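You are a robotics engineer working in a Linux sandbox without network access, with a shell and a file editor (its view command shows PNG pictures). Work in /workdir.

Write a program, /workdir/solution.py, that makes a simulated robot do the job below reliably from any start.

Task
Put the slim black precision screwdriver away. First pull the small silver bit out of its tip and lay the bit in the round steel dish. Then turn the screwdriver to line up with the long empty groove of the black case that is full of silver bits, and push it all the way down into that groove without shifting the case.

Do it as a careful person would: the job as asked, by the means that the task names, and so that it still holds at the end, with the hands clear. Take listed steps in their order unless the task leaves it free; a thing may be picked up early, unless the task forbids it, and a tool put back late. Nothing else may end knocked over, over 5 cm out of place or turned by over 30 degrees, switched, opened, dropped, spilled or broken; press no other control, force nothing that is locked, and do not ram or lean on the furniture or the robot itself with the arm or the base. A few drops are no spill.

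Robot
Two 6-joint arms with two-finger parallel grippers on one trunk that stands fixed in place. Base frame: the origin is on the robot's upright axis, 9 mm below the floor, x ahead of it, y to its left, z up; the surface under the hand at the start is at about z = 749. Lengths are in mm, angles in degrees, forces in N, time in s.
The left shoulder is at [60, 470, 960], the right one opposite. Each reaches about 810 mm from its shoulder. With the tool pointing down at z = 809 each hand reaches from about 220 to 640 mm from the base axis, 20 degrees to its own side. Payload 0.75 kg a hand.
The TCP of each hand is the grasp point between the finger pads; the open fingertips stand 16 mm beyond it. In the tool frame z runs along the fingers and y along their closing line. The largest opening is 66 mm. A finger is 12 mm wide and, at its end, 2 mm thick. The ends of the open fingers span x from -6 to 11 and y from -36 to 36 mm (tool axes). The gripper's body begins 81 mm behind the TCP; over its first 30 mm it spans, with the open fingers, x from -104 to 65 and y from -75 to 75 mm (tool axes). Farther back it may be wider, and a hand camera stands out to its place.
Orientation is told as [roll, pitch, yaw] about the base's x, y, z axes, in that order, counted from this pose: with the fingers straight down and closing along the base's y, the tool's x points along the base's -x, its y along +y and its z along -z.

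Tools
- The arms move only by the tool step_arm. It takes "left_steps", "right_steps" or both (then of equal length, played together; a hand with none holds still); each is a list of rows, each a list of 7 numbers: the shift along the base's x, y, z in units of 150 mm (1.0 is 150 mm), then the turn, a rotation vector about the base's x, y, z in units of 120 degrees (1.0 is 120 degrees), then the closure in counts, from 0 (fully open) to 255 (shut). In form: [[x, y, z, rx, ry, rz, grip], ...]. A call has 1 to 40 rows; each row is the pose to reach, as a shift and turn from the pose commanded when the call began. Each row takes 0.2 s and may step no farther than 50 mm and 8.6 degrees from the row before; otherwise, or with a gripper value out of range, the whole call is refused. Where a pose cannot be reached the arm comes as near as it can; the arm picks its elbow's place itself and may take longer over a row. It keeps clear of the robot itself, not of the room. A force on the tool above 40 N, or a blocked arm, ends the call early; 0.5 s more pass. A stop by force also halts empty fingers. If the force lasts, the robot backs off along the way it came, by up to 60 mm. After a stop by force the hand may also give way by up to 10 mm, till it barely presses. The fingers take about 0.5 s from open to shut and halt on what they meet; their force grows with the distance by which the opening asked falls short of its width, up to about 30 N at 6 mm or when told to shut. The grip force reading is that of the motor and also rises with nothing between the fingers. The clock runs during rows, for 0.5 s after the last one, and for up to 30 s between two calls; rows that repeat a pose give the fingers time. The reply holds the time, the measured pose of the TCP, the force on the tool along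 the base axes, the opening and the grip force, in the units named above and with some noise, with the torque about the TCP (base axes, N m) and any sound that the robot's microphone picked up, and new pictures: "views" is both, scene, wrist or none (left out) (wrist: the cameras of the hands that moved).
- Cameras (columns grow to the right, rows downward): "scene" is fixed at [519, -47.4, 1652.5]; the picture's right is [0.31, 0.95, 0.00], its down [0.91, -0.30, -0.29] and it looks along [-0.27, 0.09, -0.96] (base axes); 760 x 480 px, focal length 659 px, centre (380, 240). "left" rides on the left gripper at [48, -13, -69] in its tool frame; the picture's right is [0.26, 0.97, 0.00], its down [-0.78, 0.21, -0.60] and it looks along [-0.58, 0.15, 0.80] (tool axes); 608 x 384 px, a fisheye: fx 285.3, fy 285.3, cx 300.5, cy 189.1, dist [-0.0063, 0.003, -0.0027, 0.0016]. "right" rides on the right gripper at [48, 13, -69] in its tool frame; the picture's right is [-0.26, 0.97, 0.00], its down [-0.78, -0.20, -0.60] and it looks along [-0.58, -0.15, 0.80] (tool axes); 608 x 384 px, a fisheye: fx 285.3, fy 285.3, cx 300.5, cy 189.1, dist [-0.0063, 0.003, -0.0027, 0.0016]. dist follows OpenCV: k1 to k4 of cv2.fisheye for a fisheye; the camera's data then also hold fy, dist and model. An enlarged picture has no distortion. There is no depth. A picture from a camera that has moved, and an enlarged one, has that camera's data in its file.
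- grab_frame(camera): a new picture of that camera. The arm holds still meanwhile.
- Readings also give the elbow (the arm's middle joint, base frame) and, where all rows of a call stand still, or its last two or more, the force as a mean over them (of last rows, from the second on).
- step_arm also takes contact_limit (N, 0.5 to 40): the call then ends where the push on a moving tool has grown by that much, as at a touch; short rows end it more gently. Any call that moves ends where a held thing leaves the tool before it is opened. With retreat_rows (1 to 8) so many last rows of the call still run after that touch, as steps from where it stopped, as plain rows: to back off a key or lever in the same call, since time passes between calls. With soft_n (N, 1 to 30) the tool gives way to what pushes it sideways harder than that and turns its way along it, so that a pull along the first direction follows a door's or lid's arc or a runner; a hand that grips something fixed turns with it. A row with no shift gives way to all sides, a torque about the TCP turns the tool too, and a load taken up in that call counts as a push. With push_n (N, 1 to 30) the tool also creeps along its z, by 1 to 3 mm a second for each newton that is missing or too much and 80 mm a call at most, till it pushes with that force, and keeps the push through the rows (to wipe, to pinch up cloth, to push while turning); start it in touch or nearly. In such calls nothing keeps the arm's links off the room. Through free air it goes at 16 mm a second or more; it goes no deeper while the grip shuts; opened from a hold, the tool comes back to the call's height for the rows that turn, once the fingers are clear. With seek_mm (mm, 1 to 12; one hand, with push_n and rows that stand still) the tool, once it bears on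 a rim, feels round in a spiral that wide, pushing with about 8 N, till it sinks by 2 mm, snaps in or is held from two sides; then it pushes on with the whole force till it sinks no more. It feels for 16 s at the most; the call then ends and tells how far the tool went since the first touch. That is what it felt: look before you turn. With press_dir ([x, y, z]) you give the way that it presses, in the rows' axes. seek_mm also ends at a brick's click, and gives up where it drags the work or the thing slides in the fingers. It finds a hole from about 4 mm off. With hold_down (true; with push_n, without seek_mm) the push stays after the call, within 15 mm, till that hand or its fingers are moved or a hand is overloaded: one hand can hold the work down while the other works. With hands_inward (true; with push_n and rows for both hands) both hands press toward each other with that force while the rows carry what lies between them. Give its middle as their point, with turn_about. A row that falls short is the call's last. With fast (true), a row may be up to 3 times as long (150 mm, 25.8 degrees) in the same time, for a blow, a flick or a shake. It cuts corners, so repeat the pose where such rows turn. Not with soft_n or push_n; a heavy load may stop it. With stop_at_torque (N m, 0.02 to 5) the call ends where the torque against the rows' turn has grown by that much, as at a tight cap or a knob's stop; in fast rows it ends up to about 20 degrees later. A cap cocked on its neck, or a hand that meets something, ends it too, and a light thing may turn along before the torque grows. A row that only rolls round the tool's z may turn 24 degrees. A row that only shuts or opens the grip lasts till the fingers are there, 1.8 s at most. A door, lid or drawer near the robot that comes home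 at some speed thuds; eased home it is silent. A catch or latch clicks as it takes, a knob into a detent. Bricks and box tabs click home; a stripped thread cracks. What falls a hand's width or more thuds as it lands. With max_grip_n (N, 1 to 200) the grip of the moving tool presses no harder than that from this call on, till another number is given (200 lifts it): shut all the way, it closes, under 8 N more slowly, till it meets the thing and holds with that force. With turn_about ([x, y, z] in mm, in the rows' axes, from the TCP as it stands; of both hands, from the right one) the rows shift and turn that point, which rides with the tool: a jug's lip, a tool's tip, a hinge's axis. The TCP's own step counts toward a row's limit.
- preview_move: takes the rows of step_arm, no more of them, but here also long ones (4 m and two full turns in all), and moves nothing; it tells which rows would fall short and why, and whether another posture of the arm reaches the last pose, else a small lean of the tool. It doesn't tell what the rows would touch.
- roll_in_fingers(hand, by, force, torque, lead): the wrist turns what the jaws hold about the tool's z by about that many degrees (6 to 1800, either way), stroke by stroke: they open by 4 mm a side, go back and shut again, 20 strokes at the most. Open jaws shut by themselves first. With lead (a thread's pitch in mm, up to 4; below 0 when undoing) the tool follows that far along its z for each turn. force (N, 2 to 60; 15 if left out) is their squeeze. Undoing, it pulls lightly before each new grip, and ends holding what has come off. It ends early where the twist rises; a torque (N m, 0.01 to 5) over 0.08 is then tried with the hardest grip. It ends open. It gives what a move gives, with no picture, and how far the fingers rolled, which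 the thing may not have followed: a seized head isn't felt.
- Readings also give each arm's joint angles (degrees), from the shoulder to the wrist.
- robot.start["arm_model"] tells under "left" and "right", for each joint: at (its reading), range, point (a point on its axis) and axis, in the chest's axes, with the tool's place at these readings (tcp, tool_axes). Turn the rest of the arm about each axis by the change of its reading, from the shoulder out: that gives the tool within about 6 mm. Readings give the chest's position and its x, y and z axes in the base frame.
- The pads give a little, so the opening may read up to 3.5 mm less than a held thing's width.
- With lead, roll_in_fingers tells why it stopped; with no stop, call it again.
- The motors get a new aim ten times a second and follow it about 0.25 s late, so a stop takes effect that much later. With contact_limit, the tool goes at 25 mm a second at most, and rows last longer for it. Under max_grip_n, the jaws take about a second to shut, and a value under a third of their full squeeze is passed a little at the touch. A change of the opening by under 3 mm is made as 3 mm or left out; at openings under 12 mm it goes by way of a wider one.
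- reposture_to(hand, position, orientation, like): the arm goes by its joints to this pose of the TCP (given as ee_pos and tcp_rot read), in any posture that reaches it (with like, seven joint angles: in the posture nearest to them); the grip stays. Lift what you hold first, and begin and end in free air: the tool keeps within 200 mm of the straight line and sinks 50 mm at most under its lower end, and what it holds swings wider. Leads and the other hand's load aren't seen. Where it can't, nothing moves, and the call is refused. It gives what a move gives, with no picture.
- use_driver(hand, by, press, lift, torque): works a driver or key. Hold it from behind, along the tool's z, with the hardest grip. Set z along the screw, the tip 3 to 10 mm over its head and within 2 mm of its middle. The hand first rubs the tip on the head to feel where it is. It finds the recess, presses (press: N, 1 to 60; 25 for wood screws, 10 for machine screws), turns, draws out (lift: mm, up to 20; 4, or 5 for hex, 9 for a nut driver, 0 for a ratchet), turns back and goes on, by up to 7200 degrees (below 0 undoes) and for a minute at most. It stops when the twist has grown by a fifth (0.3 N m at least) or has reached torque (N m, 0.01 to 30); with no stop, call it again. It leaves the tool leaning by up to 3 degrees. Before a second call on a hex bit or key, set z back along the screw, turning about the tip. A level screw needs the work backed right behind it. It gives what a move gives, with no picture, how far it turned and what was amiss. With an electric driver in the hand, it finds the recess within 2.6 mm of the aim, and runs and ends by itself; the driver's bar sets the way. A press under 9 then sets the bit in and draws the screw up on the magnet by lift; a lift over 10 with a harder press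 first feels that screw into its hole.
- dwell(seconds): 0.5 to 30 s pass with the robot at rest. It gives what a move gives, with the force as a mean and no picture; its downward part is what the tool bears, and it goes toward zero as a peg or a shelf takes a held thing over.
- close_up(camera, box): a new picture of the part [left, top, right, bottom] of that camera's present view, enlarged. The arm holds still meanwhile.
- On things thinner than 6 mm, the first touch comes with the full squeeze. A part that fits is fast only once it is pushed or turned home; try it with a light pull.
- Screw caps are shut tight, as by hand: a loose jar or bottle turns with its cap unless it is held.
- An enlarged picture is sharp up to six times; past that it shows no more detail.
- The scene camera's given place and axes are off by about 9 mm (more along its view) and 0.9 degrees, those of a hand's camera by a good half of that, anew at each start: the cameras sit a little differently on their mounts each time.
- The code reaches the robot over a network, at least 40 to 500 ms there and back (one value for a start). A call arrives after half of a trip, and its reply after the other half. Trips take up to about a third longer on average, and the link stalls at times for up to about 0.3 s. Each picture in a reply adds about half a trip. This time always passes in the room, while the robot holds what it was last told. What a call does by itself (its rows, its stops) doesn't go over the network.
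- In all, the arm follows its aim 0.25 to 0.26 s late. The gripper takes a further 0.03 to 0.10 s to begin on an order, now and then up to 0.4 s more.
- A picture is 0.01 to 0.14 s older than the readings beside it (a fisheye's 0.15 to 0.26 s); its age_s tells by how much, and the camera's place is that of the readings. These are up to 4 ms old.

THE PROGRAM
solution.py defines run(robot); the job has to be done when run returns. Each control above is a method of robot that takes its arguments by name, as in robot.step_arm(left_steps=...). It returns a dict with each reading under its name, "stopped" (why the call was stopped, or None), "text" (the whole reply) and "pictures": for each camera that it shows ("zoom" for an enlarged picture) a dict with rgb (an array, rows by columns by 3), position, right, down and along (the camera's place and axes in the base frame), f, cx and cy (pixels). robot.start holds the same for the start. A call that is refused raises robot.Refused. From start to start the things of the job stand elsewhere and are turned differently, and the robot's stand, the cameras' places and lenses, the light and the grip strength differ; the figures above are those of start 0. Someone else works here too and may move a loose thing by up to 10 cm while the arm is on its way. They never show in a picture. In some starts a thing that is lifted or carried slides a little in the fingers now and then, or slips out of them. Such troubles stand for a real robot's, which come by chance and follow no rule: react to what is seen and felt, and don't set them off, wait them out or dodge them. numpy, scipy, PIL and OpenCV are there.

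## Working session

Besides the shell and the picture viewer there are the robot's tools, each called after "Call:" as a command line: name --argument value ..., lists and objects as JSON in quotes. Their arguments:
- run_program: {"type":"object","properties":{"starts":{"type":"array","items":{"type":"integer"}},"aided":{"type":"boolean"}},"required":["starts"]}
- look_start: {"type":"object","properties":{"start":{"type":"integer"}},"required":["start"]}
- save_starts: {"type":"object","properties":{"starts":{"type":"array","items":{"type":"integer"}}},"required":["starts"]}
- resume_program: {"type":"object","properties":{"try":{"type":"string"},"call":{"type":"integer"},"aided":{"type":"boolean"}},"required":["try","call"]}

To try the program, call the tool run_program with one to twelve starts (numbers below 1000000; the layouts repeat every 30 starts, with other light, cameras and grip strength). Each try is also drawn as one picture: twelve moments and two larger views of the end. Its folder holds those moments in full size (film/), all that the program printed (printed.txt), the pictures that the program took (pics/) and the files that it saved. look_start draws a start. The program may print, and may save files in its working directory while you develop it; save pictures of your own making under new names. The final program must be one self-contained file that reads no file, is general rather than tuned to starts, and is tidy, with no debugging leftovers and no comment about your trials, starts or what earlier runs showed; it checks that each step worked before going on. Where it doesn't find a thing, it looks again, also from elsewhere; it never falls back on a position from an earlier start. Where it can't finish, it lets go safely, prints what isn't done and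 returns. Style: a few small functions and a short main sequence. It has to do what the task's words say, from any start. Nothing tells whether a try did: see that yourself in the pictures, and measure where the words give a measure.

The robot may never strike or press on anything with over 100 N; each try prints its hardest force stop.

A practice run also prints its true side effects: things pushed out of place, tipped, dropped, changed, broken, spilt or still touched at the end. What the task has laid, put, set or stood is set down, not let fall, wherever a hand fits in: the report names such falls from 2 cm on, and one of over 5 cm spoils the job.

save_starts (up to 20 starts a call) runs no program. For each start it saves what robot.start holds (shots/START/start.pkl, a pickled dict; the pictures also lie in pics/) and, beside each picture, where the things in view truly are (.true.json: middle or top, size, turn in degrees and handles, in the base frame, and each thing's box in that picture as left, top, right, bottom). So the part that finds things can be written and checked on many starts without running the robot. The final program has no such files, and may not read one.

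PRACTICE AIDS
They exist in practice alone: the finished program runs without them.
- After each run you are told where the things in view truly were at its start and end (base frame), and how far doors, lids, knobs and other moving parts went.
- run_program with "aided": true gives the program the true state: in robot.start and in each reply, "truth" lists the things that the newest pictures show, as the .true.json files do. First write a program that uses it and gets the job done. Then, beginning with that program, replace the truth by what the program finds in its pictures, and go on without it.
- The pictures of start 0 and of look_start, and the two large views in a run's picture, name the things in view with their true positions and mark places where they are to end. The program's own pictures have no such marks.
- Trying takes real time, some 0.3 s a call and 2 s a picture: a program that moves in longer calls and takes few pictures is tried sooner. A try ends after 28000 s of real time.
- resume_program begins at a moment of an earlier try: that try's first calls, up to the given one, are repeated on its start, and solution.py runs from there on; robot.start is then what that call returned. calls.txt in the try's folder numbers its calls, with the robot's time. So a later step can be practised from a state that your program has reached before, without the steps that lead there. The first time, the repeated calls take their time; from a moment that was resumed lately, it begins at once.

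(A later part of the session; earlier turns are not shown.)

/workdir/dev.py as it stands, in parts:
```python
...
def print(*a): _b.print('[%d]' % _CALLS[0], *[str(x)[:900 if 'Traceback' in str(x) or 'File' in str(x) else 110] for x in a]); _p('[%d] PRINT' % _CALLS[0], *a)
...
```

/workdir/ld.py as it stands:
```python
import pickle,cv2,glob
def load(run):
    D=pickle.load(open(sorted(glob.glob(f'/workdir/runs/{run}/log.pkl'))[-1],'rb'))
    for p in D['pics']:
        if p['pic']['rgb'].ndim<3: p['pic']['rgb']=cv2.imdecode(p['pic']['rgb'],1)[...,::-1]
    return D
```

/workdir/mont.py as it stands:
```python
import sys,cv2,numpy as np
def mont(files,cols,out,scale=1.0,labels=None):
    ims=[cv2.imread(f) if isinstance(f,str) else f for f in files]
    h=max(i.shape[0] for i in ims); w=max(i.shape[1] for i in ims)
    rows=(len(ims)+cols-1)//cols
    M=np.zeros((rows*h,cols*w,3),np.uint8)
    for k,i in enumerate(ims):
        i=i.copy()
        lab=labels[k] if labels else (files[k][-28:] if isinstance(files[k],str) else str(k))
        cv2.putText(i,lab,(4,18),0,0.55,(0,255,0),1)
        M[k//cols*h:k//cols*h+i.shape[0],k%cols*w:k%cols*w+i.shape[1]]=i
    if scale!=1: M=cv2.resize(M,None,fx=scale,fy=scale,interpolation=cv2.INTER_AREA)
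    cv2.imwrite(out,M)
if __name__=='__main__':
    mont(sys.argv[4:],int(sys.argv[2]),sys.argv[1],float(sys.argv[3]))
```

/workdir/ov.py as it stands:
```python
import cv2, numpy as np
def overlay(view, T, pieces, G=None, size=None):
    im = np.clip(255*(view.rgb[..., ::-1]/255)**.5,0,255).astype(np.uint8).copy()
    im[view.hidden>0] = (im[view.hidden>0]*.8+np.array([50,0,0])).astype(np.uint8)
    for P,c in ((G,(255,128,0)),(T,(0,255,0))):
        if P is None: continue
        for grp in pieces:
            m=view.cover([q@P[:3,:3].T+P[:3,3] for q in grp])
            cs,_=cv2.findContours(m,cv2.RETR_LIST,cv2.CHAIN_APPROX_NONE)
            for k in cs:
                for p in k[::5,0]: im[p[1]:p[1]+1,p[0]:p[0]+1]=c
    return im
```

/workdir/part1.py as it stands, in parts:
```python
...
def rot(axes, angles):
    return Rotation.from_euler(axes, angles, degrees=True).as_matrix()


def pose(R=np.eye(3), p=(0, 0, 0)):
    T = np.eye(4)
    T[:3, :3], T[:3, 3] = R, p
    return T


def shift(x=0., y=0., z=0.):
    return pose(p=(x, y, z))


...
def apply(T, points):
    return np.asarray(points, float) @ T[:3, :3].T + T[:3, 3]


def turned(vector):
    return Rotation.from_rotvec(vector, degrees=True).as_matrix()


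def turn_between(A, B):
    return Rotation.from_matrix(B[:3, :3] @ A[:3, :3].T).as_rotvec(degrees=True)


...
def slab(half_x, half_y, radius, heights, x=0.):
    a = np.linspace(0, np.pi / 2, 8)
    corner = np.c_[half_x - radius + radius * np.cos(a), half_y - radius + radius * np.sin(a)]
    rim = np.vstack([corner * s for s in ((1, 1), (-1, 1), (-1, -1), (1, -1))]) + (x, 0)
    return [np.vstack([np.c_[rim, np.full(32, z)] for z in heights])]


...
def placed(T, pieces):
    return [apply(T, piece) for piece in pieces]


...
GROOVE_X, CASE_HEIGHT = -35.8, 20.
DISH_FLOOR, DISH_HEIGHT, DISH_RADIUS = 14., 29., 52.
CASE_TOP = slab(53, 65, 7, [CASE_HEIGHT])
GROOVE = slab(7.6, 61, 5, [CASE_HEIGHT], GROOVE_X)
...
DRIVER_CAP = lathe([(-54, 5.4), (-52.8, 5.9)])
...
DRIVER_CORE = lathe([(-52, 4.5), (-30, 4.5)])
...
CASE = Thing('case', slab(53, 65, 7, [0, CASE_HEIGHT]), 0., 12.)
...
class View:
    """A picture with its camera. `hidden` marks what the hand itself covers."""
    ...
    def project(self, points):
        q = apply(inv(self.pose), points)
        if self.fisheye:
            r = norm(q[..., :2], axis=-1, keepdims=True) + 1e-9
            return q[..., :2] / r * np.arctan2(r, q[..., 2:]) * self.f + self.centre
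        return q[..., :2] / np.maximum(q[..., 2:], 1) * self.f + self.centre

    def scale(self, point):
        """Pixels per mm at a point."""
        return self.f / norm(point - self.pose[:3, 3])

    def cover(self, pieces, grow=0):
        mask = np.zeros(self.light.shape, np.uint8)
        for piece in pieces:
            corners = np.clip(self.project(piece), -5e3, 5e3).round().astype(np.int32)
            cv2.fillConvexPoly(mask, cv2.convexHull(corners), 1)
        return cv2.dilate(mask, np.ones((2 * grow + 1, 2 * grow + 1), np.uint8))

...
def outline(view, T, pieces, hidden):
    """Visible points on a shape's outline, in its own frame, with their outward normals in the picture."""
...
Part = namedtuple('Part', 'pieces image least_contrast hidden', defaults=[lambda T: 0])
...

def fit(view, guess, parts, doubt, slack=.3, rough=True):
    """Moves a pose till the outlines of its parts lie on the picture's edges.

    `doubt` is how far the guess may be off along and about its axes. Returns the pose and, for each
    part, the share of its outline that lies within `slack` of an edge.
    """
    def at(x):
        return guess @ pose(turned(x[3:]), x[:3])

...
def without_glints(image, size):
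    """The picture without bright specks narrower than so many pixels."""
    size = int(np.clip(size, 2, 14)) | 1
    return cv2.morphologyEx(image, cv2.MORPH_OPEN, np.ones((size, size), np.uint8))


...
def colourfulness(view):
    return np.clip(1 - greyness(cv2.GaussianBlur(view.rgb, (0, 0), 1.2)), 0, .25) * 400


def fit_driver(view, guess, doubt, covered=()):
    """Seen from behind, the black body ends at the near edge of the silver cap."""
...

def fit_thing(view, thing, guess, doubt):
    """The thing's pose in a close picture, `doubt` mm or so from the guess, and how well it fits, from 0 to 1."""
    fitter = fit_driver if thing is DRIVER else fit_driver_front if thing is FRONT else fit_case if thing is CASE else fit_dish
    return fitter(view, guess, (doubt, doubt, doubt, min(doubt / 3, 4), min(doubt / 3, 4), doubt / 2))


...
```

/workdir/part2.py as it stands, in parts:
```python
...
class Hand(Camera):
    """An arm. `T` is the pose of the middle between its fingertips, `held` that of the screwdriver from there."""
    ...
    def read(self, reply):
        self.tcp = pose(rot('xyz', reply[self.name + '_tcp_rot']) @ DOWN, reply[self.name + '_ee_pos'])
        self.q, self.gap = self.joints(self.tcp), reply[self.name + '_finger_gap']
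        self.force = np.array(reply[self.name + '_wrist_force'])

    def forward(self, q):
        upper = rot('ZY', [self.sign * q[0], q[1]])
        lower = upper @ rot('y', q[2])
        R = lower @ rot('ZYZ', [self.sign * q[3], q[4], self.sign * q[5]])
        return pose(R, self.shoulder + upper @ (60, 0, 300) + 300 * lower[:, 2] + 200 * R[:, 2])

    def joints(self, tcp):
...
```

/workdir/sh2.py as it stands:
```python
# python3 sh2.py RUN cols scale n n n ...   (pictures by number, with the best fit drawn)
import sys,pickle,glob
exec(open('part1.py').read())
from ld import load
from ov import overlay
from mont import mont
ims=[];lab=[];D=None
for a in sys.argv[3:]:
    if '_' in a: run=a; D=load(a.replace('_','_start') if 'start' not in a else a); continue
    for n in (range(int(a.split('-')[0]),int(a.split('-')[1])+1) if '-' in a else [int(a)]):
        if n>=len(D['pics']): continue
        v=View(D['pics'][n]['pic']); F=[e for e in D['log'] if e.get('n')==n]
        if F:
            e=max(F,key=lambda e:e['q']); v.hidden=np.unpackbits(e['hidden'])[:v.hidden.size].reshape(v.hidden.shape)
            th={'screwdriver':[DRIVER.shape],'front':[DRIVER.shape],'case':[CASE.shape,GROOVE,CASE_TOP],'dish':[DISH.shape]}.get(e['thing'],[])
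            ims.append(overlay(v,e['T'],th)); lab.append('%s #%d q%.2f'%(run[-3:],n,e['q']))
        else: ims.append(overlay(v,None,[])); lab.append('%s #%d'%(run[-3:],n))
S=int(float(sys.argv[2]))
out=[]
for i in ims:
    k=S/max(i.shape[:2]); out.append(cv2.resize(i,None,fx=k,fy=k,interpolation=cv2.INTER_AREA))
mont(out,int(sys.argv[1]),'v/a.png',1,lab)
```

```bash
cd /workdir && sed -n '/== lay_driver/,/== push/p' runs/024_start8/notes.txt | grep -v 'hand$\|held q\|d12\|down' | cut -c1-120 | head -40; python3 sh2.py 4 440 024_8 29 31 85 87 024_5 34 36 38 43 024_4 42 44 46 51
```

```text
[81] == lay_driver
   #31 case d13 q0.49 [ 394.2 -157.   732.8] [12.1  2.3 -7. ] [ 0.  -2.  -0.3]
   #37 case d6 q0.31 [ 401.1 -156.7  735.3] [6.9 0.3 2.6] [-0.1  0.5 -0.1]
[110] PRINT lay_driver: the case is no longer where the right hand saw it
   #45 case d13 q0.44 [ 398.4 -157.5  732.3] [12.8  1.6 -7.3] [ 0.1 -1.6 -0.2]
[127] PRINT lay_driver: the case is no longer where the right hand saw it
   #53 case d13 q0.38 [ 398.7 -157.8  732.9] [13.   1.4 -6.7] [ 0.7 -1.6 -0.1]
[142] PRINT lay_driver: the case is no longer where the right hand saw it
[156] PRINT lay_driver: the case is no longer where the right hand saw it
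[175] PRINT lay_driver: the case is no longer where the right hand saw it
[189] PRINT lay_driver: the case is no longer where the right hand saw it
   #87 case d6 q0.73 [ 389.2 -157.1  736.8] [ 1.7 -1.1  3.8] [ 0.5 -0.7  0. ]
[205] TRUE driver in groove frame [ 1.7 -1.5 26. ] 93 groove [349.0, -143.0, 747.0] 158.0
[207] touched [ 0.8 -0.7  8.8]
[208] TRUE driver in groove frame [ 3.9 -1.7 26. ] 92 groove [350.0, -142.0, 747.0] 158.0
[214] TRUE driver in groove frame [ 1.7 -1.5 29. ] 93 groove [350.0, -142.0, 747.0] 158.0
[216] TRUE driver in groove frame [ 2.2 -0.2 14. ] 91 groove [350.0, -142.0, 747.0] 158.0
[217] == push_driver
```

View /workdir/v/a.png

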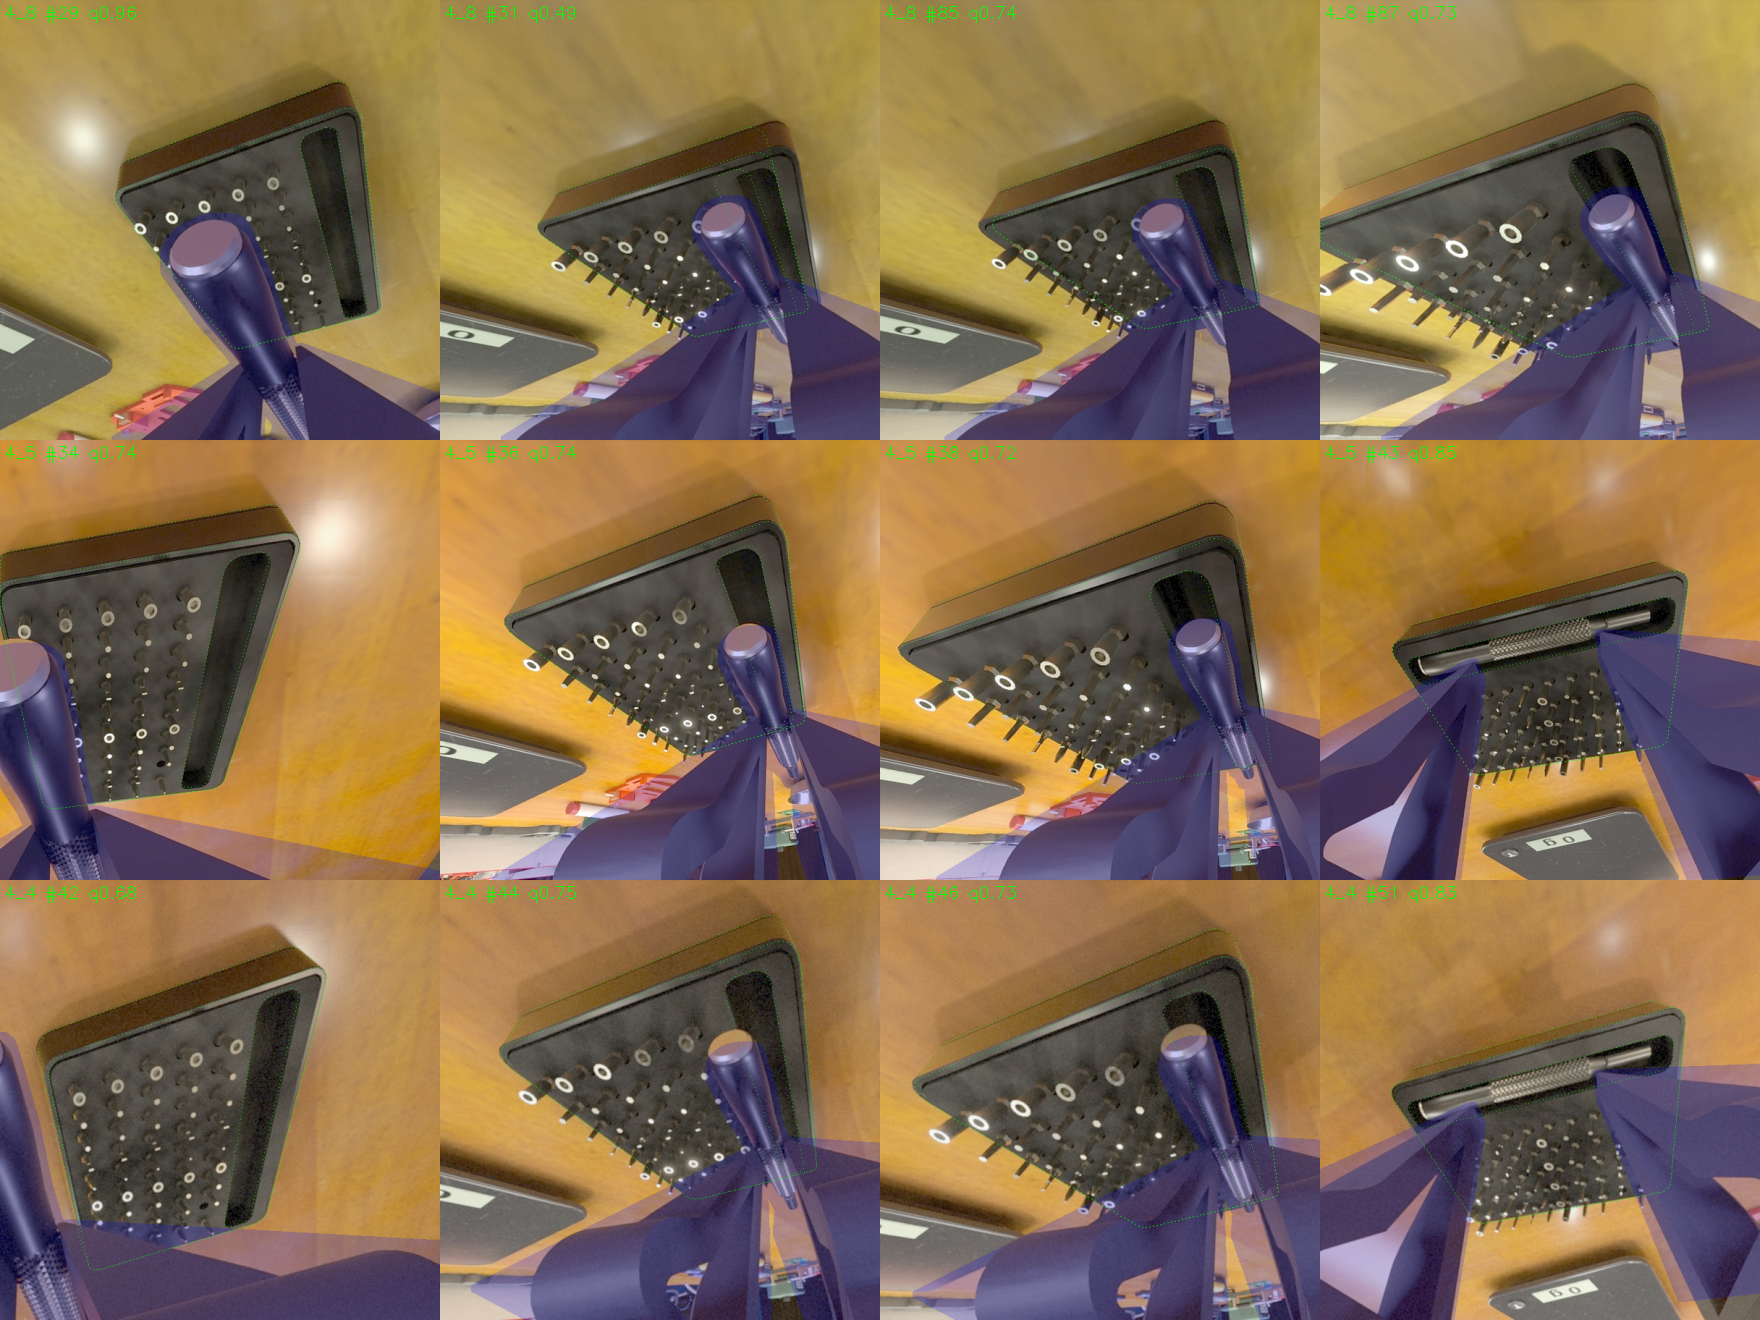

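```bash
cd /workdir && python3 - <<'E'
import pickle,numpy as np
exec(open('part1.py').read())
np.set_printoptions(precision=1,suppress=True,linewidth=170)
D=pickle.load(open('runs/024_start5/log.pkl','rb'))
best=max((e for e in D['log'] if 'call' in e and e['r'].get('truth')),key=lambda e:sum('bit' in t['name'] for t in e['r']['truth']))
ts=best['r']['truth']; c=[t for t in ts if t['name']=='bit case'][0]
C=pose(rot('z',c['yaw']-180),(*c['centre'][:2],c['foot_top_z'][0]))
P=np.array([[*apply(inv(C),t['centre'])[:2],t['foot_top_z'][1]-C[2,3],t['size'][0]] for t in ts if t['name'].endswith(' bit') and t.get('tilt',0)<30])
print(len(P),P.min(0),P.max(0)); print(best['fn'],[k for k in best['r']])
E
cat > t17.py <<'E'
# case fit benchmark: scatter under perturbed guesses
import sys,time
exec(open('part1.py').read())
from ld import load
from multiprocessing import Pool
np.set_printoptions(precision=1,suppress=True,linewidth=170)
S={'023_start2':(4,5,6,7,8),'024_start8':(29,31,37,85,87,90,92),'024_start5':(34,36,38,41,43),'024_start4':(42,44,46,49,51)}
Ds={r:load(r) for r in S}
if len(sys.argv)>1: exec(open(sys.argv[1]).read())
def one(a):
    r,n=a; D=Ds[r]; cv2.setNumThreads(1)
    v=View(D['pics'][n]['pic']); e=max([e for e in D['log'] if e.get('n')==n],key=lambda e:e['q']); v.hidden=np.unpackbits(e['hidden'])[:v.hidden.size].reshape(v.hidden.shape)
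    t0=time.time(); T,q=fit_thing(v,CASE,e['guess'],max(e['doubt'],12 if n==37 else 0)); t0=time.time()-t0; rng=np.random.default_rng(1); R=[]
    for i in range(8):
        G=T@pose(turned(rng.normal(0,1.5,3)),rng.normal(0,7,3)); U,p=fit_thing(v,CASE,G,12); R.append((norm(apply(U,(-36,0,20))-apply(T,(-36,0,20))),p))
    R=np.array(R); bad=R[:,0]>4
    return '%s #%d q%.2f->%.2f d %s turn %s | med %.1f bad %d qbad %.2f qgood %.2f %.1fs'%(r[2:3]+r[-1],n,e['q'],q,apply(inv(e['T'])@T,(-35.8,0,20))-(-35.8,0,20),turn_between(e['T'],T),np.median(R[:,0]),bad.sum(),R[bad,1].max() if bad.any() else 0,R[~bad,1].min() if (~bad).any() else 0,t0)
with Pool(8) as p:
    for l in p.map(one,[(r,n) for r in S for n in S[r]]): print(l)
E
nproc; cat > f1.py <<'E'
CASE_BITS = slab(31, 57, 3, [CASE_HEIGHT, CASE_HEIGHT + 15], 13)
CASE_TOP = slab(53, 65, 7, [CASE_HEIGHT - 1])
def fit_case(view, guess, doubt):
    def bits(T):
        return view.cover(placed(T, CASE_BITS), 3)
    top = Part(CASE_TOP, without_glints(colourfulness(view), 7), .035, bits)
    box = Part(CASE.shape, without_glints(view.light, 5 * view.scale(guess[:3, 3])), .025, bits)
    groove = Part(GROOVE, cv2.GaussianBlur(view.rgb.mean(2), (0, 0), 1.2), .008)
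    T, shares = fit(view, fit(view, guess, [top, groove], doubt)[0], [top, box, groove], doubt, .8, rough=False)
    return T, (shares[:2].mean() * shares[2]) ** .5
E
OMP_NUM_THREADS=1 python3 t17.py f1.py
```

```text
2
32 #4 q0.77->0.68 d [ 0.2 -0.1  0.4] turn [ 0.8 -0.1  0. ] | med 3.5 bad 4 qbad 0.84 qgood 0.67 0.7s
32 #5 q0.90->0.63 d [ 0.2 -0.1  0.1] turn [ 0.7 -0.2 -0. ] | med 0.0 bad 2 qbad 0.80 qgood 0.61 0.6s
32 #6 q0.82->0.79 d [ 0.2  0.8 -5.2] turn [ 0.5 -0.  -0. ] | med 0.9 bad 2 qbad 0.80 qgood 0.61 0.6s
32 #7 q0.78->0.78 d [ 0.3  0.5 -3.3] turn [ 1.  -0.6 -0.1] | med 0.0 bad 2 qbad 0.60 qgood 0.78 0.7s
32 #8 q0.60->0.79 d [ 0.2 -0.4  1. ] turn [ 0.3 -5.1 -0.1] | med 0.0 bad 1 qbad 0.39 qgood 0.79 0.8s
48 #29 q0.96->0.94 d [ 0.1  0.2 -0.6] turn [ 0.3 -0.6 -0.1] | med 0.0 bad 0 qbad 0.00 qgood 0.94 0.8s
48 #31 q0.49->0.34 d [-9.3 -3.4  9.2] turn [ 0.   0.7 -0. ] | med 0.0 bad 3 qbad 0.80 qgood 0.34 0.7s
48 #37 q0.31->0.73 d [-11.7  -1.    3.4] turn [-0.4  1.5  0.2] | med 2.3 bad 4 qbad 0.64 qgood 0.72 0.7s
48 #85 q0.74->0.79 d [ 0.   0.6 -0.7] turn [ 1.9 -0.4  0.1] | med 0.5 bad 3 qbad 0.41 qgood 0.76 0.6s
48 #87 q0.73->0.71 d [ 0.2  0.2 -1. ] turn [1.8 0.  0.1] | med 0.1 bad 2 qbad 0.60 qgood 0.48 0.6s
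48 #90 q0.78->0.59 d [ 0.9  0.5 -1.9] turn [-2.3 -1.9 -0.1] | med 0.1 bad 0 qbad 0.00 qgood 0.59 0.6s
48 #92 q0.86->0.76 d [ 0.2 -0.3  0. ] turn [0.4 0.1 0.2] | med 0.0 bad 2 qbad 0.61 qgood 0.75 0.5s
45 #34 q0.74->0.33 d [ 1.5 -8.3 11.3] turn [-5.7 -2.1 -2.2] | med 14.7 bad 8 qbad 0.70 qgood 0.00 0.7s
45 #36 q0.74->0.66 d [0.4 0.3 7.5] turn [ 8.4 -7.  -1. ] | med 0.4 bad 0 qbad 0.00 qgood 0.69 0.6s
45 #38 q0.72->0.62 d [ 0.1 -0.1 -0.1] turn [ 0.2 -0.3  0. ] | med 0.0 bad 2 qbad 0.67 qgood 0.61 0.6s
45 #41 q0.81->0.51 d [ 1.   0.2 -2.1] turn [-2.5 -3.9 -0.2] | med 0.0 bad 0 qbad 0.00 qgood 0.52 0.6s
45 #43 q0.85->0.79 d [ 1.3  1.4 -3. ] turn [0.7 0.6 0.2] | med 3.3 bad 0 qbad 0.00 qgood 0.77 0.5s
44 #42 q0.68->0.69 d [ 0.3 -0.1  0.2] turn [-0.2  0.5  0.1] | med 0.0 bad 0 qbad 0.00 qgood 0.69 0.7s
44 #44 q0.75->0.73 d [0.2 0.7 2.2] turn [ 4.2 -4.1 -0.3] | med 0.2 bad 3 qbad 0.84 qgood 0.73 0.6s
44 #46 q0.73->0.76 d [-0.4  1.1 -4.5] turn [0.  1.5 0.3] | med 0.1 bad 3 qbad 0.45 qgood 0.76 0.6s
44 #49 q0.97->0.84 d [ 0.1  0.2 -0.8] turn [-0.2 -0.  -0.1] | med 0.0 bad 0 qbad 0.00 qgood 0.83 0.6s
44 #51 q0.83->0.70 d [ 0.6  0.4 -0.1] turn [-0.2  1.2  0.1] | med 6.4 bad 7 qbad 0.83 qgood 0.70 0.5sTraceback (most recent call last):
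  File "<stdin>", line 6, in <module>
IndexError: list index out of range
```

```bash
cd /workdir && python3 - <<'E'
import pickle,numpy as np
exec(open('part1.py').read())
from ld import load
from mont import mont
np.set_printoptions(precision=1,suppress=True,linewidth=170)
D=pickle.load(open('runs/024_start5/log.pkl','rb'))
C=pose(rot('z',-20),(393,-154,736))
P=np.array([[*apply(inv(C),t['centre'])[:2],t['foot_top_z'][1]-C[2,3],t['size'][0]] for e in D['log'] if 'call' in e and e['call']<100 for t in e['r'].get('truth',[]) if t['name'].endswith(' bit') and t.get('tilt',0)<30])
print(len(P),P.min(0),P.max(0))
ims=[];lab=[]
for r,n in (('024_start8',31),('024_start5',34),('024_start5',41),('024_start4',46)):
    D=load(r); v=View(D['pics'][n]['pic'])
    for im in (v.rgb, without_glints(colourfulness(v),7)*2.5, (np.log(cv2.GaussianBlur(v.rgb.mean(2),(0,0),1.2)+10)-3)*110):
        im=np.clip(im,0,255).astype(np.uint8); im=np.dstack([im]*3) if im.ndim==2 else im
        ims.append(cv2.resize(im,(400,400),interpolation=cv2.INTER_AREA)); lab.append(r[-1]+' %d %s'%(n,v.rgb.shape[0]))
mont([ims[3*j+i] for i in range(3) for j in range(4)],4,'v/a.png',1,[lab[3*j+i] for i in range(3) for j in range(4)])
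E
```

```text
1163 [-15.  -52.2  35.    4. ] [43.8 46.8 35.   4. ]
```

View /workdir/v/a.png

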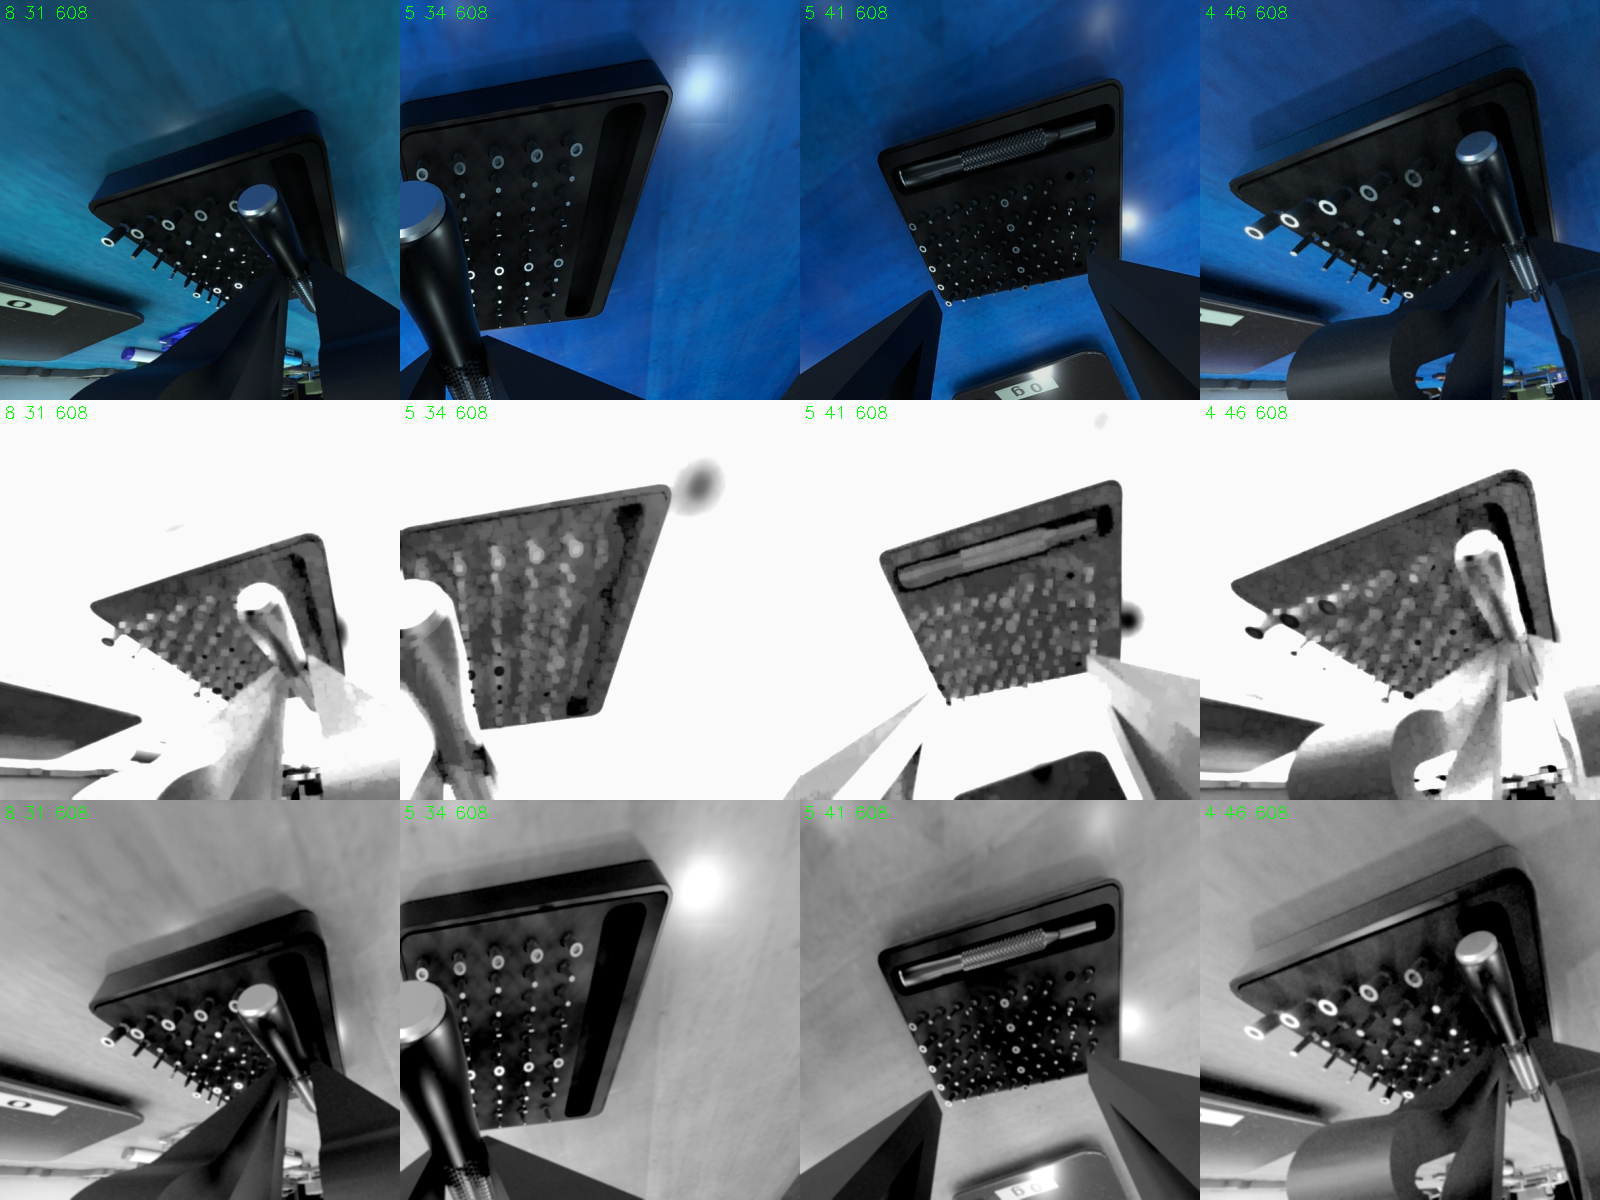

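```bash
cd /workdir && sed -i 's/Pool(8)/Pool(2)/' t17.py && cat > f1.py <<'E'
CASE_TOP = slab(53, 65, 7, [CASE_HEIGHT - 1, CASE_HEIGHT - .5])
def rough_fit(view, guess, parts, doubt, blur):
    """Of many small shifts and turns of the guess, the one whose outlines best follow the picture's slopes."""
    outlines = []
    for part in parts:
        points, normals = outline(view, guess, part.pieces, view.hidden | part.hidden(guess))
        smooth = cv2.GaussianBlur(np.log(np.atleast_3d(part.image).mean(2).clip(0) + 20), (0, 0), blur)
        slope = np.dstack(np.gradient(smooth)[::-1]) * blur * (1 - view.hidden[..., None])
        every = len(points) // 70 + 1
        outlines.append((points[::every], normals[::every], np.pad(slope, ((1, 1), (1, 1), (0, 0)))))
    chance = np.random.default_rng(0)
    tries = chance.uniform(-1, 1, (4000, 6)) * doubt * (1.7, 1.7, 1.7, .7, .7, 1)
    for spread in (.3, .2, .1, 0):
        score = 0
        for points, normals, slope in outlines:
            uv = view.project(apply(guess, points + tries[:, None, :3] + np.cross(np.radians(tries[:, None, 3:]), points)))
            u, v = np.moveaxis(np.clip(uv + 1.5, 0, np.array(slope.shape[1::-1]) - 1).astype(int), -1, 0)
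            score += np.tanh(5 * (slope[v, u] * normals).sum(2)).sum(1)
        leaders = tries[np.argsort(-score * (1 - .02 * ((tries / doubt) ** 2).sum(1)))[:30]]
        tries = np.tile(leaders, (30, 1)) + chance.normal(0, spread, (900, 6)) * doubt
    return leaders[0]

def fit_case(view, guess, doubt):
    top = Part(CASE_TOP, cv2.erode(cv2.medianBlur(colourfulness(view), 5), None), .035)
    groove = Part(GROOVE, cv2.GaussianBlur(view.rgb.mean(2), (0, 0), 1.2), .008)
    T, shares = fit(view, guess, [top], doubt, .8)
    U, more = fit(view, T, [groove], (.7,.7,.3,.1,.1,.2), .8, rough=False)
    return T, (shares[0] * more[0]) ** .5
E
OMP_NUM_THREADS=1 python3 t17.py f1.py
```

```text
32 #4 q0.77->0.93 d [ 0.3 -0.7  0.8] turn [0.7 0.7 0.3] | med 0.0 bad 0 qbad 0.00 qgood 0.93 0.1s
32 #5 q0.90->0.96 d [ 0.2 -0.8  1.7] turn [1.  0.9 0.3] | med 0.2 bad 0 qbad 0.00 qgood 0.95 0.1s
32 #6 q0.82->0.85 d [ 0.2 -0.6  1.1] turn [1.2 0.2 0. ] | med 0.3 bad 0 qbad 0.00 qgood 0.85 0.1s
32 #7 q0.78->0.84 d [ 0.3 -1.   2. ] turn [ 0.7 -1.  -0.2] | med 2.0 bad 3 qbad 0.78 qgood 0.80 0.1s
32 #8 q0.60->0.91 d [ 0.2 -1.   4.5] turn [ 1.1 -2.8  0.1] | med 0.1 bad 0 qbad 0.00 qgood 0.91 0.1s
48 #29 q0.96->0.96 d [ 0.1 -0.7  0.2] turn [0.4 0.1 0.2] | med 0.0 bad 0 qbad 0.00 qgood 0.96 0.1s
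48 #31 q0.49->0.94 d [-9.6 -4.7 11.1] turn [0.6 2.  0.7] | med 0.1 bad 1 qbad 0.62 qgood 0.93 0.1s
48 #37 q0.31->0.43 d [-1.7 -0.3  1.5] turn [-0.1  0.6  0. ] | med 0.2 bad 2 qbad 0.90 qgood 0.41 0.1s
48 #85 q0.74->0.92 d [ 0.2 -4.3  9.2] turn [ 3.6 -0.3  0.5] | med 0.1 bad 0 qbad 0.00 qgood 0.92 0.1s
48 #87 q0.73->0.77 d [-0.3 -1.4 -0.3] turn [-1.   1.4  0.2] | med 6.4 bad 7 qbad 0.89 qgood 0.77 0.1s
48 #90 q0.78->0.86 d [ 0.5  0.2 -0.5] turn [-0.3  0.7 -0. ] | med 0.1 bad 0 qbad 0.00 qgood 0.85 0.1s
48 #92 q0.86->0.78 d [ 0.   0.1 -0.3] turn [-0.1  0.3  0.2] | med 0.1 bad 0 qbad 0.00 qgood 0.78 0.1s
45 #34 q0.74->0.92 d [ 0.4 -0.5  0.2] turn [-0.2 -0.3 -0.2] | med 0.1 bad 0 qbad 0.00 qgood 0.92 0.1s
45 #36 q0.74->0.82 d [ 0.3 -2.1  5.6] turn [2.6 3.2 1.3] | med 0.1 bad 0 qbad 0.00 qgood 0.81 0.1s
45 #38 q0.72->0.73 d [ 0.3  0.1 -2. ] turn [-0.9 -0.5 -0.1] | med 0.8 bad 0 qbad 0.00 qgood 0.73 0.1s
45 #41 q0.81->0.83 d [ 0.5 -0.  -0.4] turn [0.4 0.7 0.1] | med 0.1 bad 0 qbad 0.00 qgood 0.83 0.1s
45 #43 q0.85->0.85 d [ 0.2 -0.2 -0.1] turn [0.5 0.3 0.2] | med 0.0 bad 0 qbad 0.00 qgood 0.85 0.1s
44 #42 q0.68->0.92 d [ 1.1 -1.1  1.1] turn [-0.4  0.7  0.1] | med 0.0 bad 0 qbad 0.00 qgood 0.91 0.1s
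44 #44 q0.75->0.86 d [ 0.2 -0.7  1.6] turn [0.7 1.1 0.4] | med 0.2 bad 1 qbad 0.55 qgood 0.86 0.1s
44 #46 q0.73->0.89 d [ 0.2 -0.8  1.8] turn [0.6 1.2 0.4] | med 0.6 bad 3 qbad 0.54 qgood 0.90 0.1s
44 #49 q0.97->0.96 d [ 0.3  0.  -0.4] turn [ 0.3  0.  -0.1] | med 0.1 bad 0 qbad 0.00 qgood 0.96 0.1s
44 #51 q0.83->0.84 d [ 0.3 -0.3 -0.1] turn [0.6 0.5 0.4] | med 0.0 bad 2 qbad 0.82 qgood 0.84 0.1s
```

```bash
cd /workdir && cat > t18.py <<'E'
import pickle
exec(open('part1.py').read()); exec(open('part2.py').read())
np.set_printoptions(precision=2,suppress=True,linewidth=170)
class R: pass
for run,s in (('024_start4',4),('024_start5',5),('024_start8',8)):
  D=pickle.load(open(f'runs/{run}/log.pkl','rb')); r=R(); r.start=pickle.load(open(f'shots/{s}/start.pkl','rb'))
  for side in ('right',):
    h=Hand(r,side); C=h.tcp.copy(); X=[];Y=[]
    def J(q):
        A=h.forward(q); return np.array([[*((h.forward(q+.01*e)-A)[:3,3]/1000),*np.radians(turn_between(A,h.forward(q+.01*e)))] for e in np.eye(6)]).T/np.radians(.01)
    for e in D['log']:
        if 'call' in e and side+'_steps' in e['kw']:
            row=np.array(e['kw'][side+'_steps'][-1]); C=pose(turned(row[3:6]*120)@C[:3,:3],C[:3,3]+150*row[:3]); h.read(e['r'])
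            w=np.r_[h.force,e['r'][side+'_wrist_torque']]
            X.append(h.joints(C)-h.q); Y.append(-J(h.q).T@w)
            if h.force[2]>22: qp=h.q.copy(); print('  push',e['call'],h.q,X[-1],Y[-1])
    X,Y=np.array(X),np.array(Y)
    K=np.array([np.polyfit(X[:,i],Y[:,i],1)[0] for i in range(6)]); print(run,'K Nm/deg',K,'corr',np.array([np.corrcoef(X[:,i],Y[:,i])[0,1] for i in range(6)]))
    Jp=J(qp); d=Jp@np.radians(Jp[2]/K); print('  give per N',d[:3]*1000,np.degrees(d[3:]))
E
python3 t18.py
```

```text
  push 165 [ 46.08  30.03 103.99   1.83  40.6   63.69] [-0.11  2.8   0.01  1.23 -1.54 -1.17] [ 0.14 11.71  5.01  0.21 -1.48  0.02]
024_start4 K Nm/deg [-0.25  1.61  4.15 -0.02 -0.04  0.  ] corr [-0.12  0.68  0.64 -0.12 -0.01  0.09]
  give per N [ 0.02 -0.42  2.14] [-0.15  0.    0.12]
  push 134 [45.8  34.77 96.87  3.33 47.62 70.11] [-0.32  2.76 -1.01  0.76 -0.87 -0.84] [-0.06  6.03 -3.25  0.   -4.84 -0.11]
024_start5 K Nm/deg [ 0.22  1.47  3.88  0.   -0.24  0.02] corr [ 0.13  0.64  0.57  0.   -0.07  0.37]
  give per N [-14.7   17.42   3.59] [ 4.84  4.47 -5.85]
  push 240 [48.29 33.69 98.4  -2.35 46.52 70.37] [-0.59  2.72 -0.38  1.05 -0.24 -1.35] [-0.62  9.56  3.44 -0.22 -1.34 -0.12]
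024_start8 K Nm/deg [-0.06  1.72  4.93 -0.03 -0.87  0.  ] corr [-0.05  0.72  0.79 -0.21 -0.17  0.13]
  give per N [0.48 1.08 2.17] [ 0.29 -0.12 -0.1 ]
```

```bash
cd /workdir && python3 - <<'E'
s=open('t18.py').read()
s=s.replace("if h.force[2]>22: qp=h.q.copy(); print('  push',e['call'],h.q,X[-1],Y[-1])","if e['call'] in {4:[*range(159,166),*range(174,178)],5:[*range(129,135),*range(140,144)],8:range(236,241)}[s]: qp=h.q.copy(); print(e['call'],h.q[[1,2,4]],X[-1][[1,2,4]],Y[-1][[1,2,4]],h.force,e['r'][side+'_wrist_torque'])")
s=s[:s.index("    X,Y=np.array(X)")]
exec(s)
E
```

```text
159 [ 29.18 103.76  42.52] [ 1.11 -0.51 -0.07] [2.63 3.14 0.88] [4.3 4.4 4.6] [-0.25, 0.35, -0.05]
160 [ 29.78 103.73  42.36] [ 0.89 -0.37 -0.35] [ 1.94  0.55 -0.44] [-1.1 -0.5  5.6] [-0.24, 0.17, 0.03]
161 [ 30.   103.77  42.32] [ 1.07 -0.45 -0.74] [ 1.79 -2.48 -2.45] [-7.5 -6.9  9.6] [-0.46, 0.32, -0.01]
162 [ 30.1  103.72  42.01] [ 1.35 -0.35 -0.86] [ 2.39 -3.24 -3.17] [ -7.6 -11.3  12.6] [-0.51, 0.46, 0.0]
163 [ 30.05 103.89  41.35] [ 1.81 -0.03 -0.63] [9.08 7.18 0.85] [ 7.7  5.8 20.2] [-1.17, 0.79, 0.06]
165 [ 30.03 103.99  40.6 ] [ 2.8   0.01 -1.54] [11.71  5.01 -1.48] [-0.7 -1.3 31.5] [-1.51, 1.02, 0.03]
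174 [ 29.08 105.08  42.09] [ 0.89 -0.25 -0.77] [ 1.63 -0.64 -1.16] [-2.4 -3.5  6.5] [-0.33, 0.24, 0.13]
175 [ 29.32 105.2   41.82] [ 1.04 -0.35 -0.94] [ 1.69 -1.42 -1.69] [-5.2 -4.3  7.8] [-0.36, 0.27, 0.09]
176 [ 29.43 105.08  41.34] [ 1.34 -0.12 -0.88] [ 4.63  1.73 -0.86] [-1.  -0.6 13.2] [-0.68, 0.48, 0.06]
177 [ 29.36 105.28  40.85] [ 1.8   0.18 -0.82] [ 8.8   5.37 -0.  ] [ 2.   3.2 21.5] [-0.84, 0.68, -0.01]
129 [34.38 96.87 48.63] [ 0.92 -0.24  0.03] [2.6  2.48 0.67] [3.2 2.5 4.5] [-0.09, 0.11, 0.02]
130 [34.71 96.91 48.37] [ 0.96 -0.24 -0.11] [3.28 2.53 0.26] [2.7 2.4 6.9] [-0.31, 0.34, 0.03]
131 [34.74 96.86 48.28] [ 1.31 -0.18 -0.42] [4.9  3.38 0.15] [ 3.2  2.5 10.8] [-0.49, 0.44, 0.0]
132 [34.74 96.9  48.16] [ 1.69 -0.2  -0.69] [ 6.26  2.75 -0.85] [ 0.2 -0.1 16. ] [-0.72, 0.52, 0.0]
134 [34.77 96.87 47.62] [ 2.76 -1.01 -0.87] [ 6.03 -3.25 -4.84] [-13.1 -13.6  23.9] [-0.88, 0.72, -0.06]
140 [33.69 98.43 47.53] [ 0.97 -1.   -0.11] [-0.13 -3.76 -2.72] [-8.2 -7.8  5.5] [-0.39, 0.26, 0.03]
141 [34.   98.39 47.3 ] [ 1.04 -0.93 -0.29] [ 0.62 -4.04 -3.19] [ -8.1 -10.6   8.3] [-0.35, 0.43, -0.06]
142 [33.99 98.41 47.17] [ 1.44 -0.93 -0.56] [ 2.29 -3.61 -3.56] [-10.4 -10.   12.9] [-0.48, 0.51, -0.12]
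143 [33.99 98.41 46.95] [ 1.82 -0.92 -0.73] [ 3.74 -2.96 -3.73] [ -9.2 -11.   16.6] [-0.67, 0.62, -0.07]
236 [33.21 98.42 48.72] [ 1.25 -0.98 -0.15] [ 1.71 -0.08 -0.92] [-1.7 -1.7  5.9] [-0.34, 0.27, 0.01]
237 [33.68 98.41 48.57] [ 1.16 -1.01 -0.4 ] [ 0.41 -3.34 -2.61] [-7.6 -7.7  6.5] [-0.36, 0.25, -0.05]
238 [33.67 98.43 48.34] [ 1.55 -1.04 -0.57] [ 3.22 -0.56 -1.88] [-3.7 -4.8 11.4] [-0.5, 0.42, -0.01]
240 [33.69 98.4  46.52] [ 2.72 -0.38 -0.24] [ 9.56  3.44 -1.34] [-3.7 -1.5 24.7] [-0.59, 0.46, -0.14]
```

```bash
cd /workdir && python3 - <<'E'
s=open('part1.py').read(); f=open('f1.py').read()
a=s.index('def rough_fit'); b=s.index('def fit(view')
s=s[:a]+f[f.index('def rough_fit'):f.index('def fit_case')]+'\n'+s[b:]
s=s.replace("CASE_TOP = slab(53, 65, 7, [CASE_HEIGHT])","CASE_TOP = slab(53, 65, 7, [CASE_HEIGHT - 1, CASE_HEIGHT - .5])")
a=s.index('def fit_case'); b=s.index('def fit_thing')
s=s[:a]+'''def fit_case(view, guess, doubt):
    """By its grey top, since the walls mirror the table; the groove tells which way round it lies."""
    top = Part(CASE_TOP, cv2.erode(cv2.medianBlur(colourfulness(view), 5), None), .035)
    groove = Part(GROOVE, cv2.GaussianBlur(view.rgb.mean(2), (0, 0), 1.2), .008)
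    T, top_share = fit(view, guess, [top], doubt, .8)
    _, groove_share = fit(view, T, [groove], (.7, .7, .3, .1, .1, .2), .8, rough=False)
    return T, (top_share[0] * groove_share[0]) ** .5


'''+s[b:]
open('part1.py','w').write(s)
E
cat > t19.py <<'E'
exec(open('part1.py').read())
from ld import load
np.set_printoptions(precision=1,suppress=True,linewidth=170)
for r in ('024_start4','024_start5','024_start8'):
    D=load(r)
    for e in [e for e in D['log'] if 'n' in e and not np.isscalar(e['doubt'])][:8]:
        v=View(D['pics'][e['n']]['pic']); v.hidden=np.unpackbits(e['hidden'])[:v.hidden.size].reshape(v.hidden.shape)
        rgb = cv2.GaussianBlur(v.rgb, (0, 0), .8); out=[]
        for dx in (0,-7,7):
            cap=Part(DRIVER_CAP, 255 - rgb, .015, lambda T: 1 - v.cover(placed(T, DRIVER_CORE)))
            T,q=fit(v,e['guess']@shift(dx),[cap],(6,.3,.1,.01,.01,.01)); U,p=fit_driver(v,e['guess']@shift(dx),(6, .8, 2, 1, 4, 1))
            out.append('%5.1f q%.2f (%5.1f q%.2f)'%((inv(e['guess'])@T)[0,3],q[0],(inv(e['guess'])@U)[0,3],p))
        print(r[-1],e['n'],*out)
E
python3 t19.py; grep -n 'tips\|PRINT\|at grasp\|at pinch\|pinched\|pulled\|in dish\|SOUND' runs/024_start*/notes.txt | grep -v lay_driver | cut -c15-150; sed -n '/== pull_bit/,/PRINT/p' runs/024_start4/notes.txt | cut -c1-120
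```

```text
4 26  -0.1 q0.76 ( -0.4 q0.93)  -0.1 q0.73 ( -1.2 q0.90)  -0.1 q0.76 ( -0.3 q0.92)
4 27   0.7 q0.91 (  0.8 q0.96)   0.7 q0.91 ( -0.0 q0.91)   0.7 q0.91 (  0.8 q0.96)
4 43  -0.5 q1.00 ( -0.4 q0.97)  -0.6 q1.00 ( -0.5 q0.98)  -0.5 q1.00 ( -0.5 q0.98)
4 45  -3.6 q0.70 ( -6.0 q0.39)  -3.6 q0.70 ( -6.1 q0.38)  -3.6 q0.70 (  5.4 q0.46)
4 47  -3.4 q1.00 ( -0.3 q0.31)  -3.4 q1.00 ( -1.5 q0.25)  -3.4 q1.00 ( -1.8 q0.38)
5 17   1.1 q0.77 ( -1.0 q0.93)   1.1 q0.77 ( -1.0 q0.93)   1.1 q0.77 ( -1.0 q0.93)
5 18   0.5 q0.64 (  0.1 q0.91)   0.5 q0.68 (  0.0 q0.91)   0.5 q0.64 (  0.1 q0.89)
5 35  -1.4 q0.79 ( -3.1 q0.66)  -1.4 q0.79 ( -3.2 q0.67)  -1.4 q0.79 ( -3.1 q0.65)
5 37  -2.4 q0.96 ( -0.7 q0.39)  -2.4 q0.96 ( -0.9 q0.40)  -2.4 q0.96 ( -0.5 q0.37)
5 39  -1.5 q1.00 (  0.6 q0.44)  -1.5 q1.00 (  0.2 q0.41)  -1.5 q1.00 (  0.7 q0.42)
8 17  -0.2 q0.78 ( -1.1 q0.93)  -0.2 q0.78 ( -1.2 q0.91)  -0.2 q0.78 ( -1.0 q0.94)
8 18   1.1 q0.74 (  1.4 q0.93)   1.1 q0.74 (  1.4 q0.95)   1.1 q0.74 (  1.5 q0.93)
8 30   0.6 q0.78 (  3.7 q0.61)   0.6 q0.78 (  3.5 q0.62)   0.6 q0.78 (  3.7 q0.59)
8 36   0.6 q0.96 (  2.1 q0.40)   0.6 q0.96 ( -1.9 q0.25)   0.6 q0.96 (  2.0 q0.28)
8 44   0.5 q0.78 ( -4.5 q0.46)   0.5 q0.78 ( -4.5 q0.50)   0.5 q0.78 (  6.2 q0.37)
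8 52   0.2 q0.78 (  0.4 q0.58)   0.2 q0.78 ( -1.8 q0.45)   0.2 q0.78 ( -1.1 q0.55)
8 60   0.5 q0.74 ( -3.6 q0.40)   0.5 q0.74 ( -3.8 q0.43)   0.5 q0.74 ( 10.7 q0.35)
8 68   0.7 q0.78 ( -2.9 q0.49)   0.7 q0.78 ( -3.3 q0.52)   0.7 q0.78 (  6.5 q0.35)
4/notes.txt:12:[13] tips left [ 0.9 -0.3 17. ] 0.95
4/notes.txt:13:[17] tips right [ 4.9  1.9 22.2] 0.95
4/notes.txt:24:[40] PRINT pull_bit: the screwdriver is no longer where the right hand saw it
4/notes.txt:34:[61] at grasp [-8.7  1.9 -3.7] want [-8.   0.  -3.9] [-16.2 -21.7  12.8]
4/notes.txt:51:[82] at pinch [59.  -0.9 -4.8] want [58.5  0.  -4.5]
4/notes.txt:52:[83] pinched 3.1
4/notes.txt:53:[84] SOUND heard: pop
4/notes.txt:55:[85] pulled 3.1 [87.  -0.7 -7.8]
4/notes.txt:69:[102] in dish 3.1 [ 2.4 -2.  13.9]
5/notes.txt:12:[11] tips left [ 4.8 -3.  13.6] 0.96
5/notes.txt:13:[15] tips right [-1.1  4.1 17.9] 1.0
5/notes.txt:24:[31] at grasp [-8.4  2.2 -4.6] want [-8.   0.  -3.9] [ 2.5  6.  12.1]
5/notes.txt:38:[47] at pinch [58.4 -0.8 -5.3] want [58.5  0.  -4.5]
5/notes.txt:39:[48] pinched 3.0
5/notes.txt:40:[49] SOUND heard: pop
5/notes.txt:42:[50] pulled 3.0 [86.8  1.8 -5.6]
5/notes.txt:56:[65] in dish 3.1 [ 2.7 -2.  14.8]
8/notes.txt:12:[11] tips left [ 9.9  3.4 11. ] 0.88
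8/notes.txt:13:[15] tips right [-2.5 -5.7 11.4] 0.86
8/notes.txt:23:[38] at grasp [-8.4 -1.  -4.2] want [-8.   0.  -3.9] [-18.5 -23.2  13.6]
8/notes.txt:37:[56] at pinch [58.5 -0.5 -4.2] want [58.5  0.  -4.5]
8/notes.txt:38:[57] pinched 2.9
8/notes.txt:39:[58] SOUND heard: pop
8/notes.txt:41:[59] pulled 2.9 [84.5 -0.3 -5.8]
8/notes.txt:55:[75] in dish 2.9 [-1.3 -1.1 13.5]
[19] == pull_bit
   #15 screw d12 q0.96 [449.7   0.3 751.4] [-1.3  0.3  5.4] [-0.1  1.4 -0.3]
   #15 screw d12 q0.96 [449.8   0.4 751.1] [-11.8  -4.2  27.1] [-0.1  1.2 -0.3]
   #15 screw d12 q0.78 [451.    0.6 750.5] [ 10.7   5.2 -17.5] [-0.2  2.2 -0.1]
   #16 screw d10 q0.79 [448.9  -5.  745.4] [-0.8 -5.4 -6. ] [-0.   0.4  0.2]
   #17 screw d8 q0.65 [450.3  -8.1 745.4] [ 1.4 -3.1 -0. ] [ 0.  -0.4 -0.1]
[35]    down 0 -18.89 0.71 [-12.7 -18.4   6.4]
[36]    down 3 0.05 3.76 [-6.1 -8.1  6.9]
[37]    down 6 -0.21 6.55 [ -7.7 -12.5   8.3]
   #18 screw d4 q0.45 [452.7 -10.6 738.9] [ 2.5 -2.5 -6.4] [-0.1  0.7 -0.6]
[40] PRINT pull_bit: the screwdriver is no longer where the right hand saw it
```

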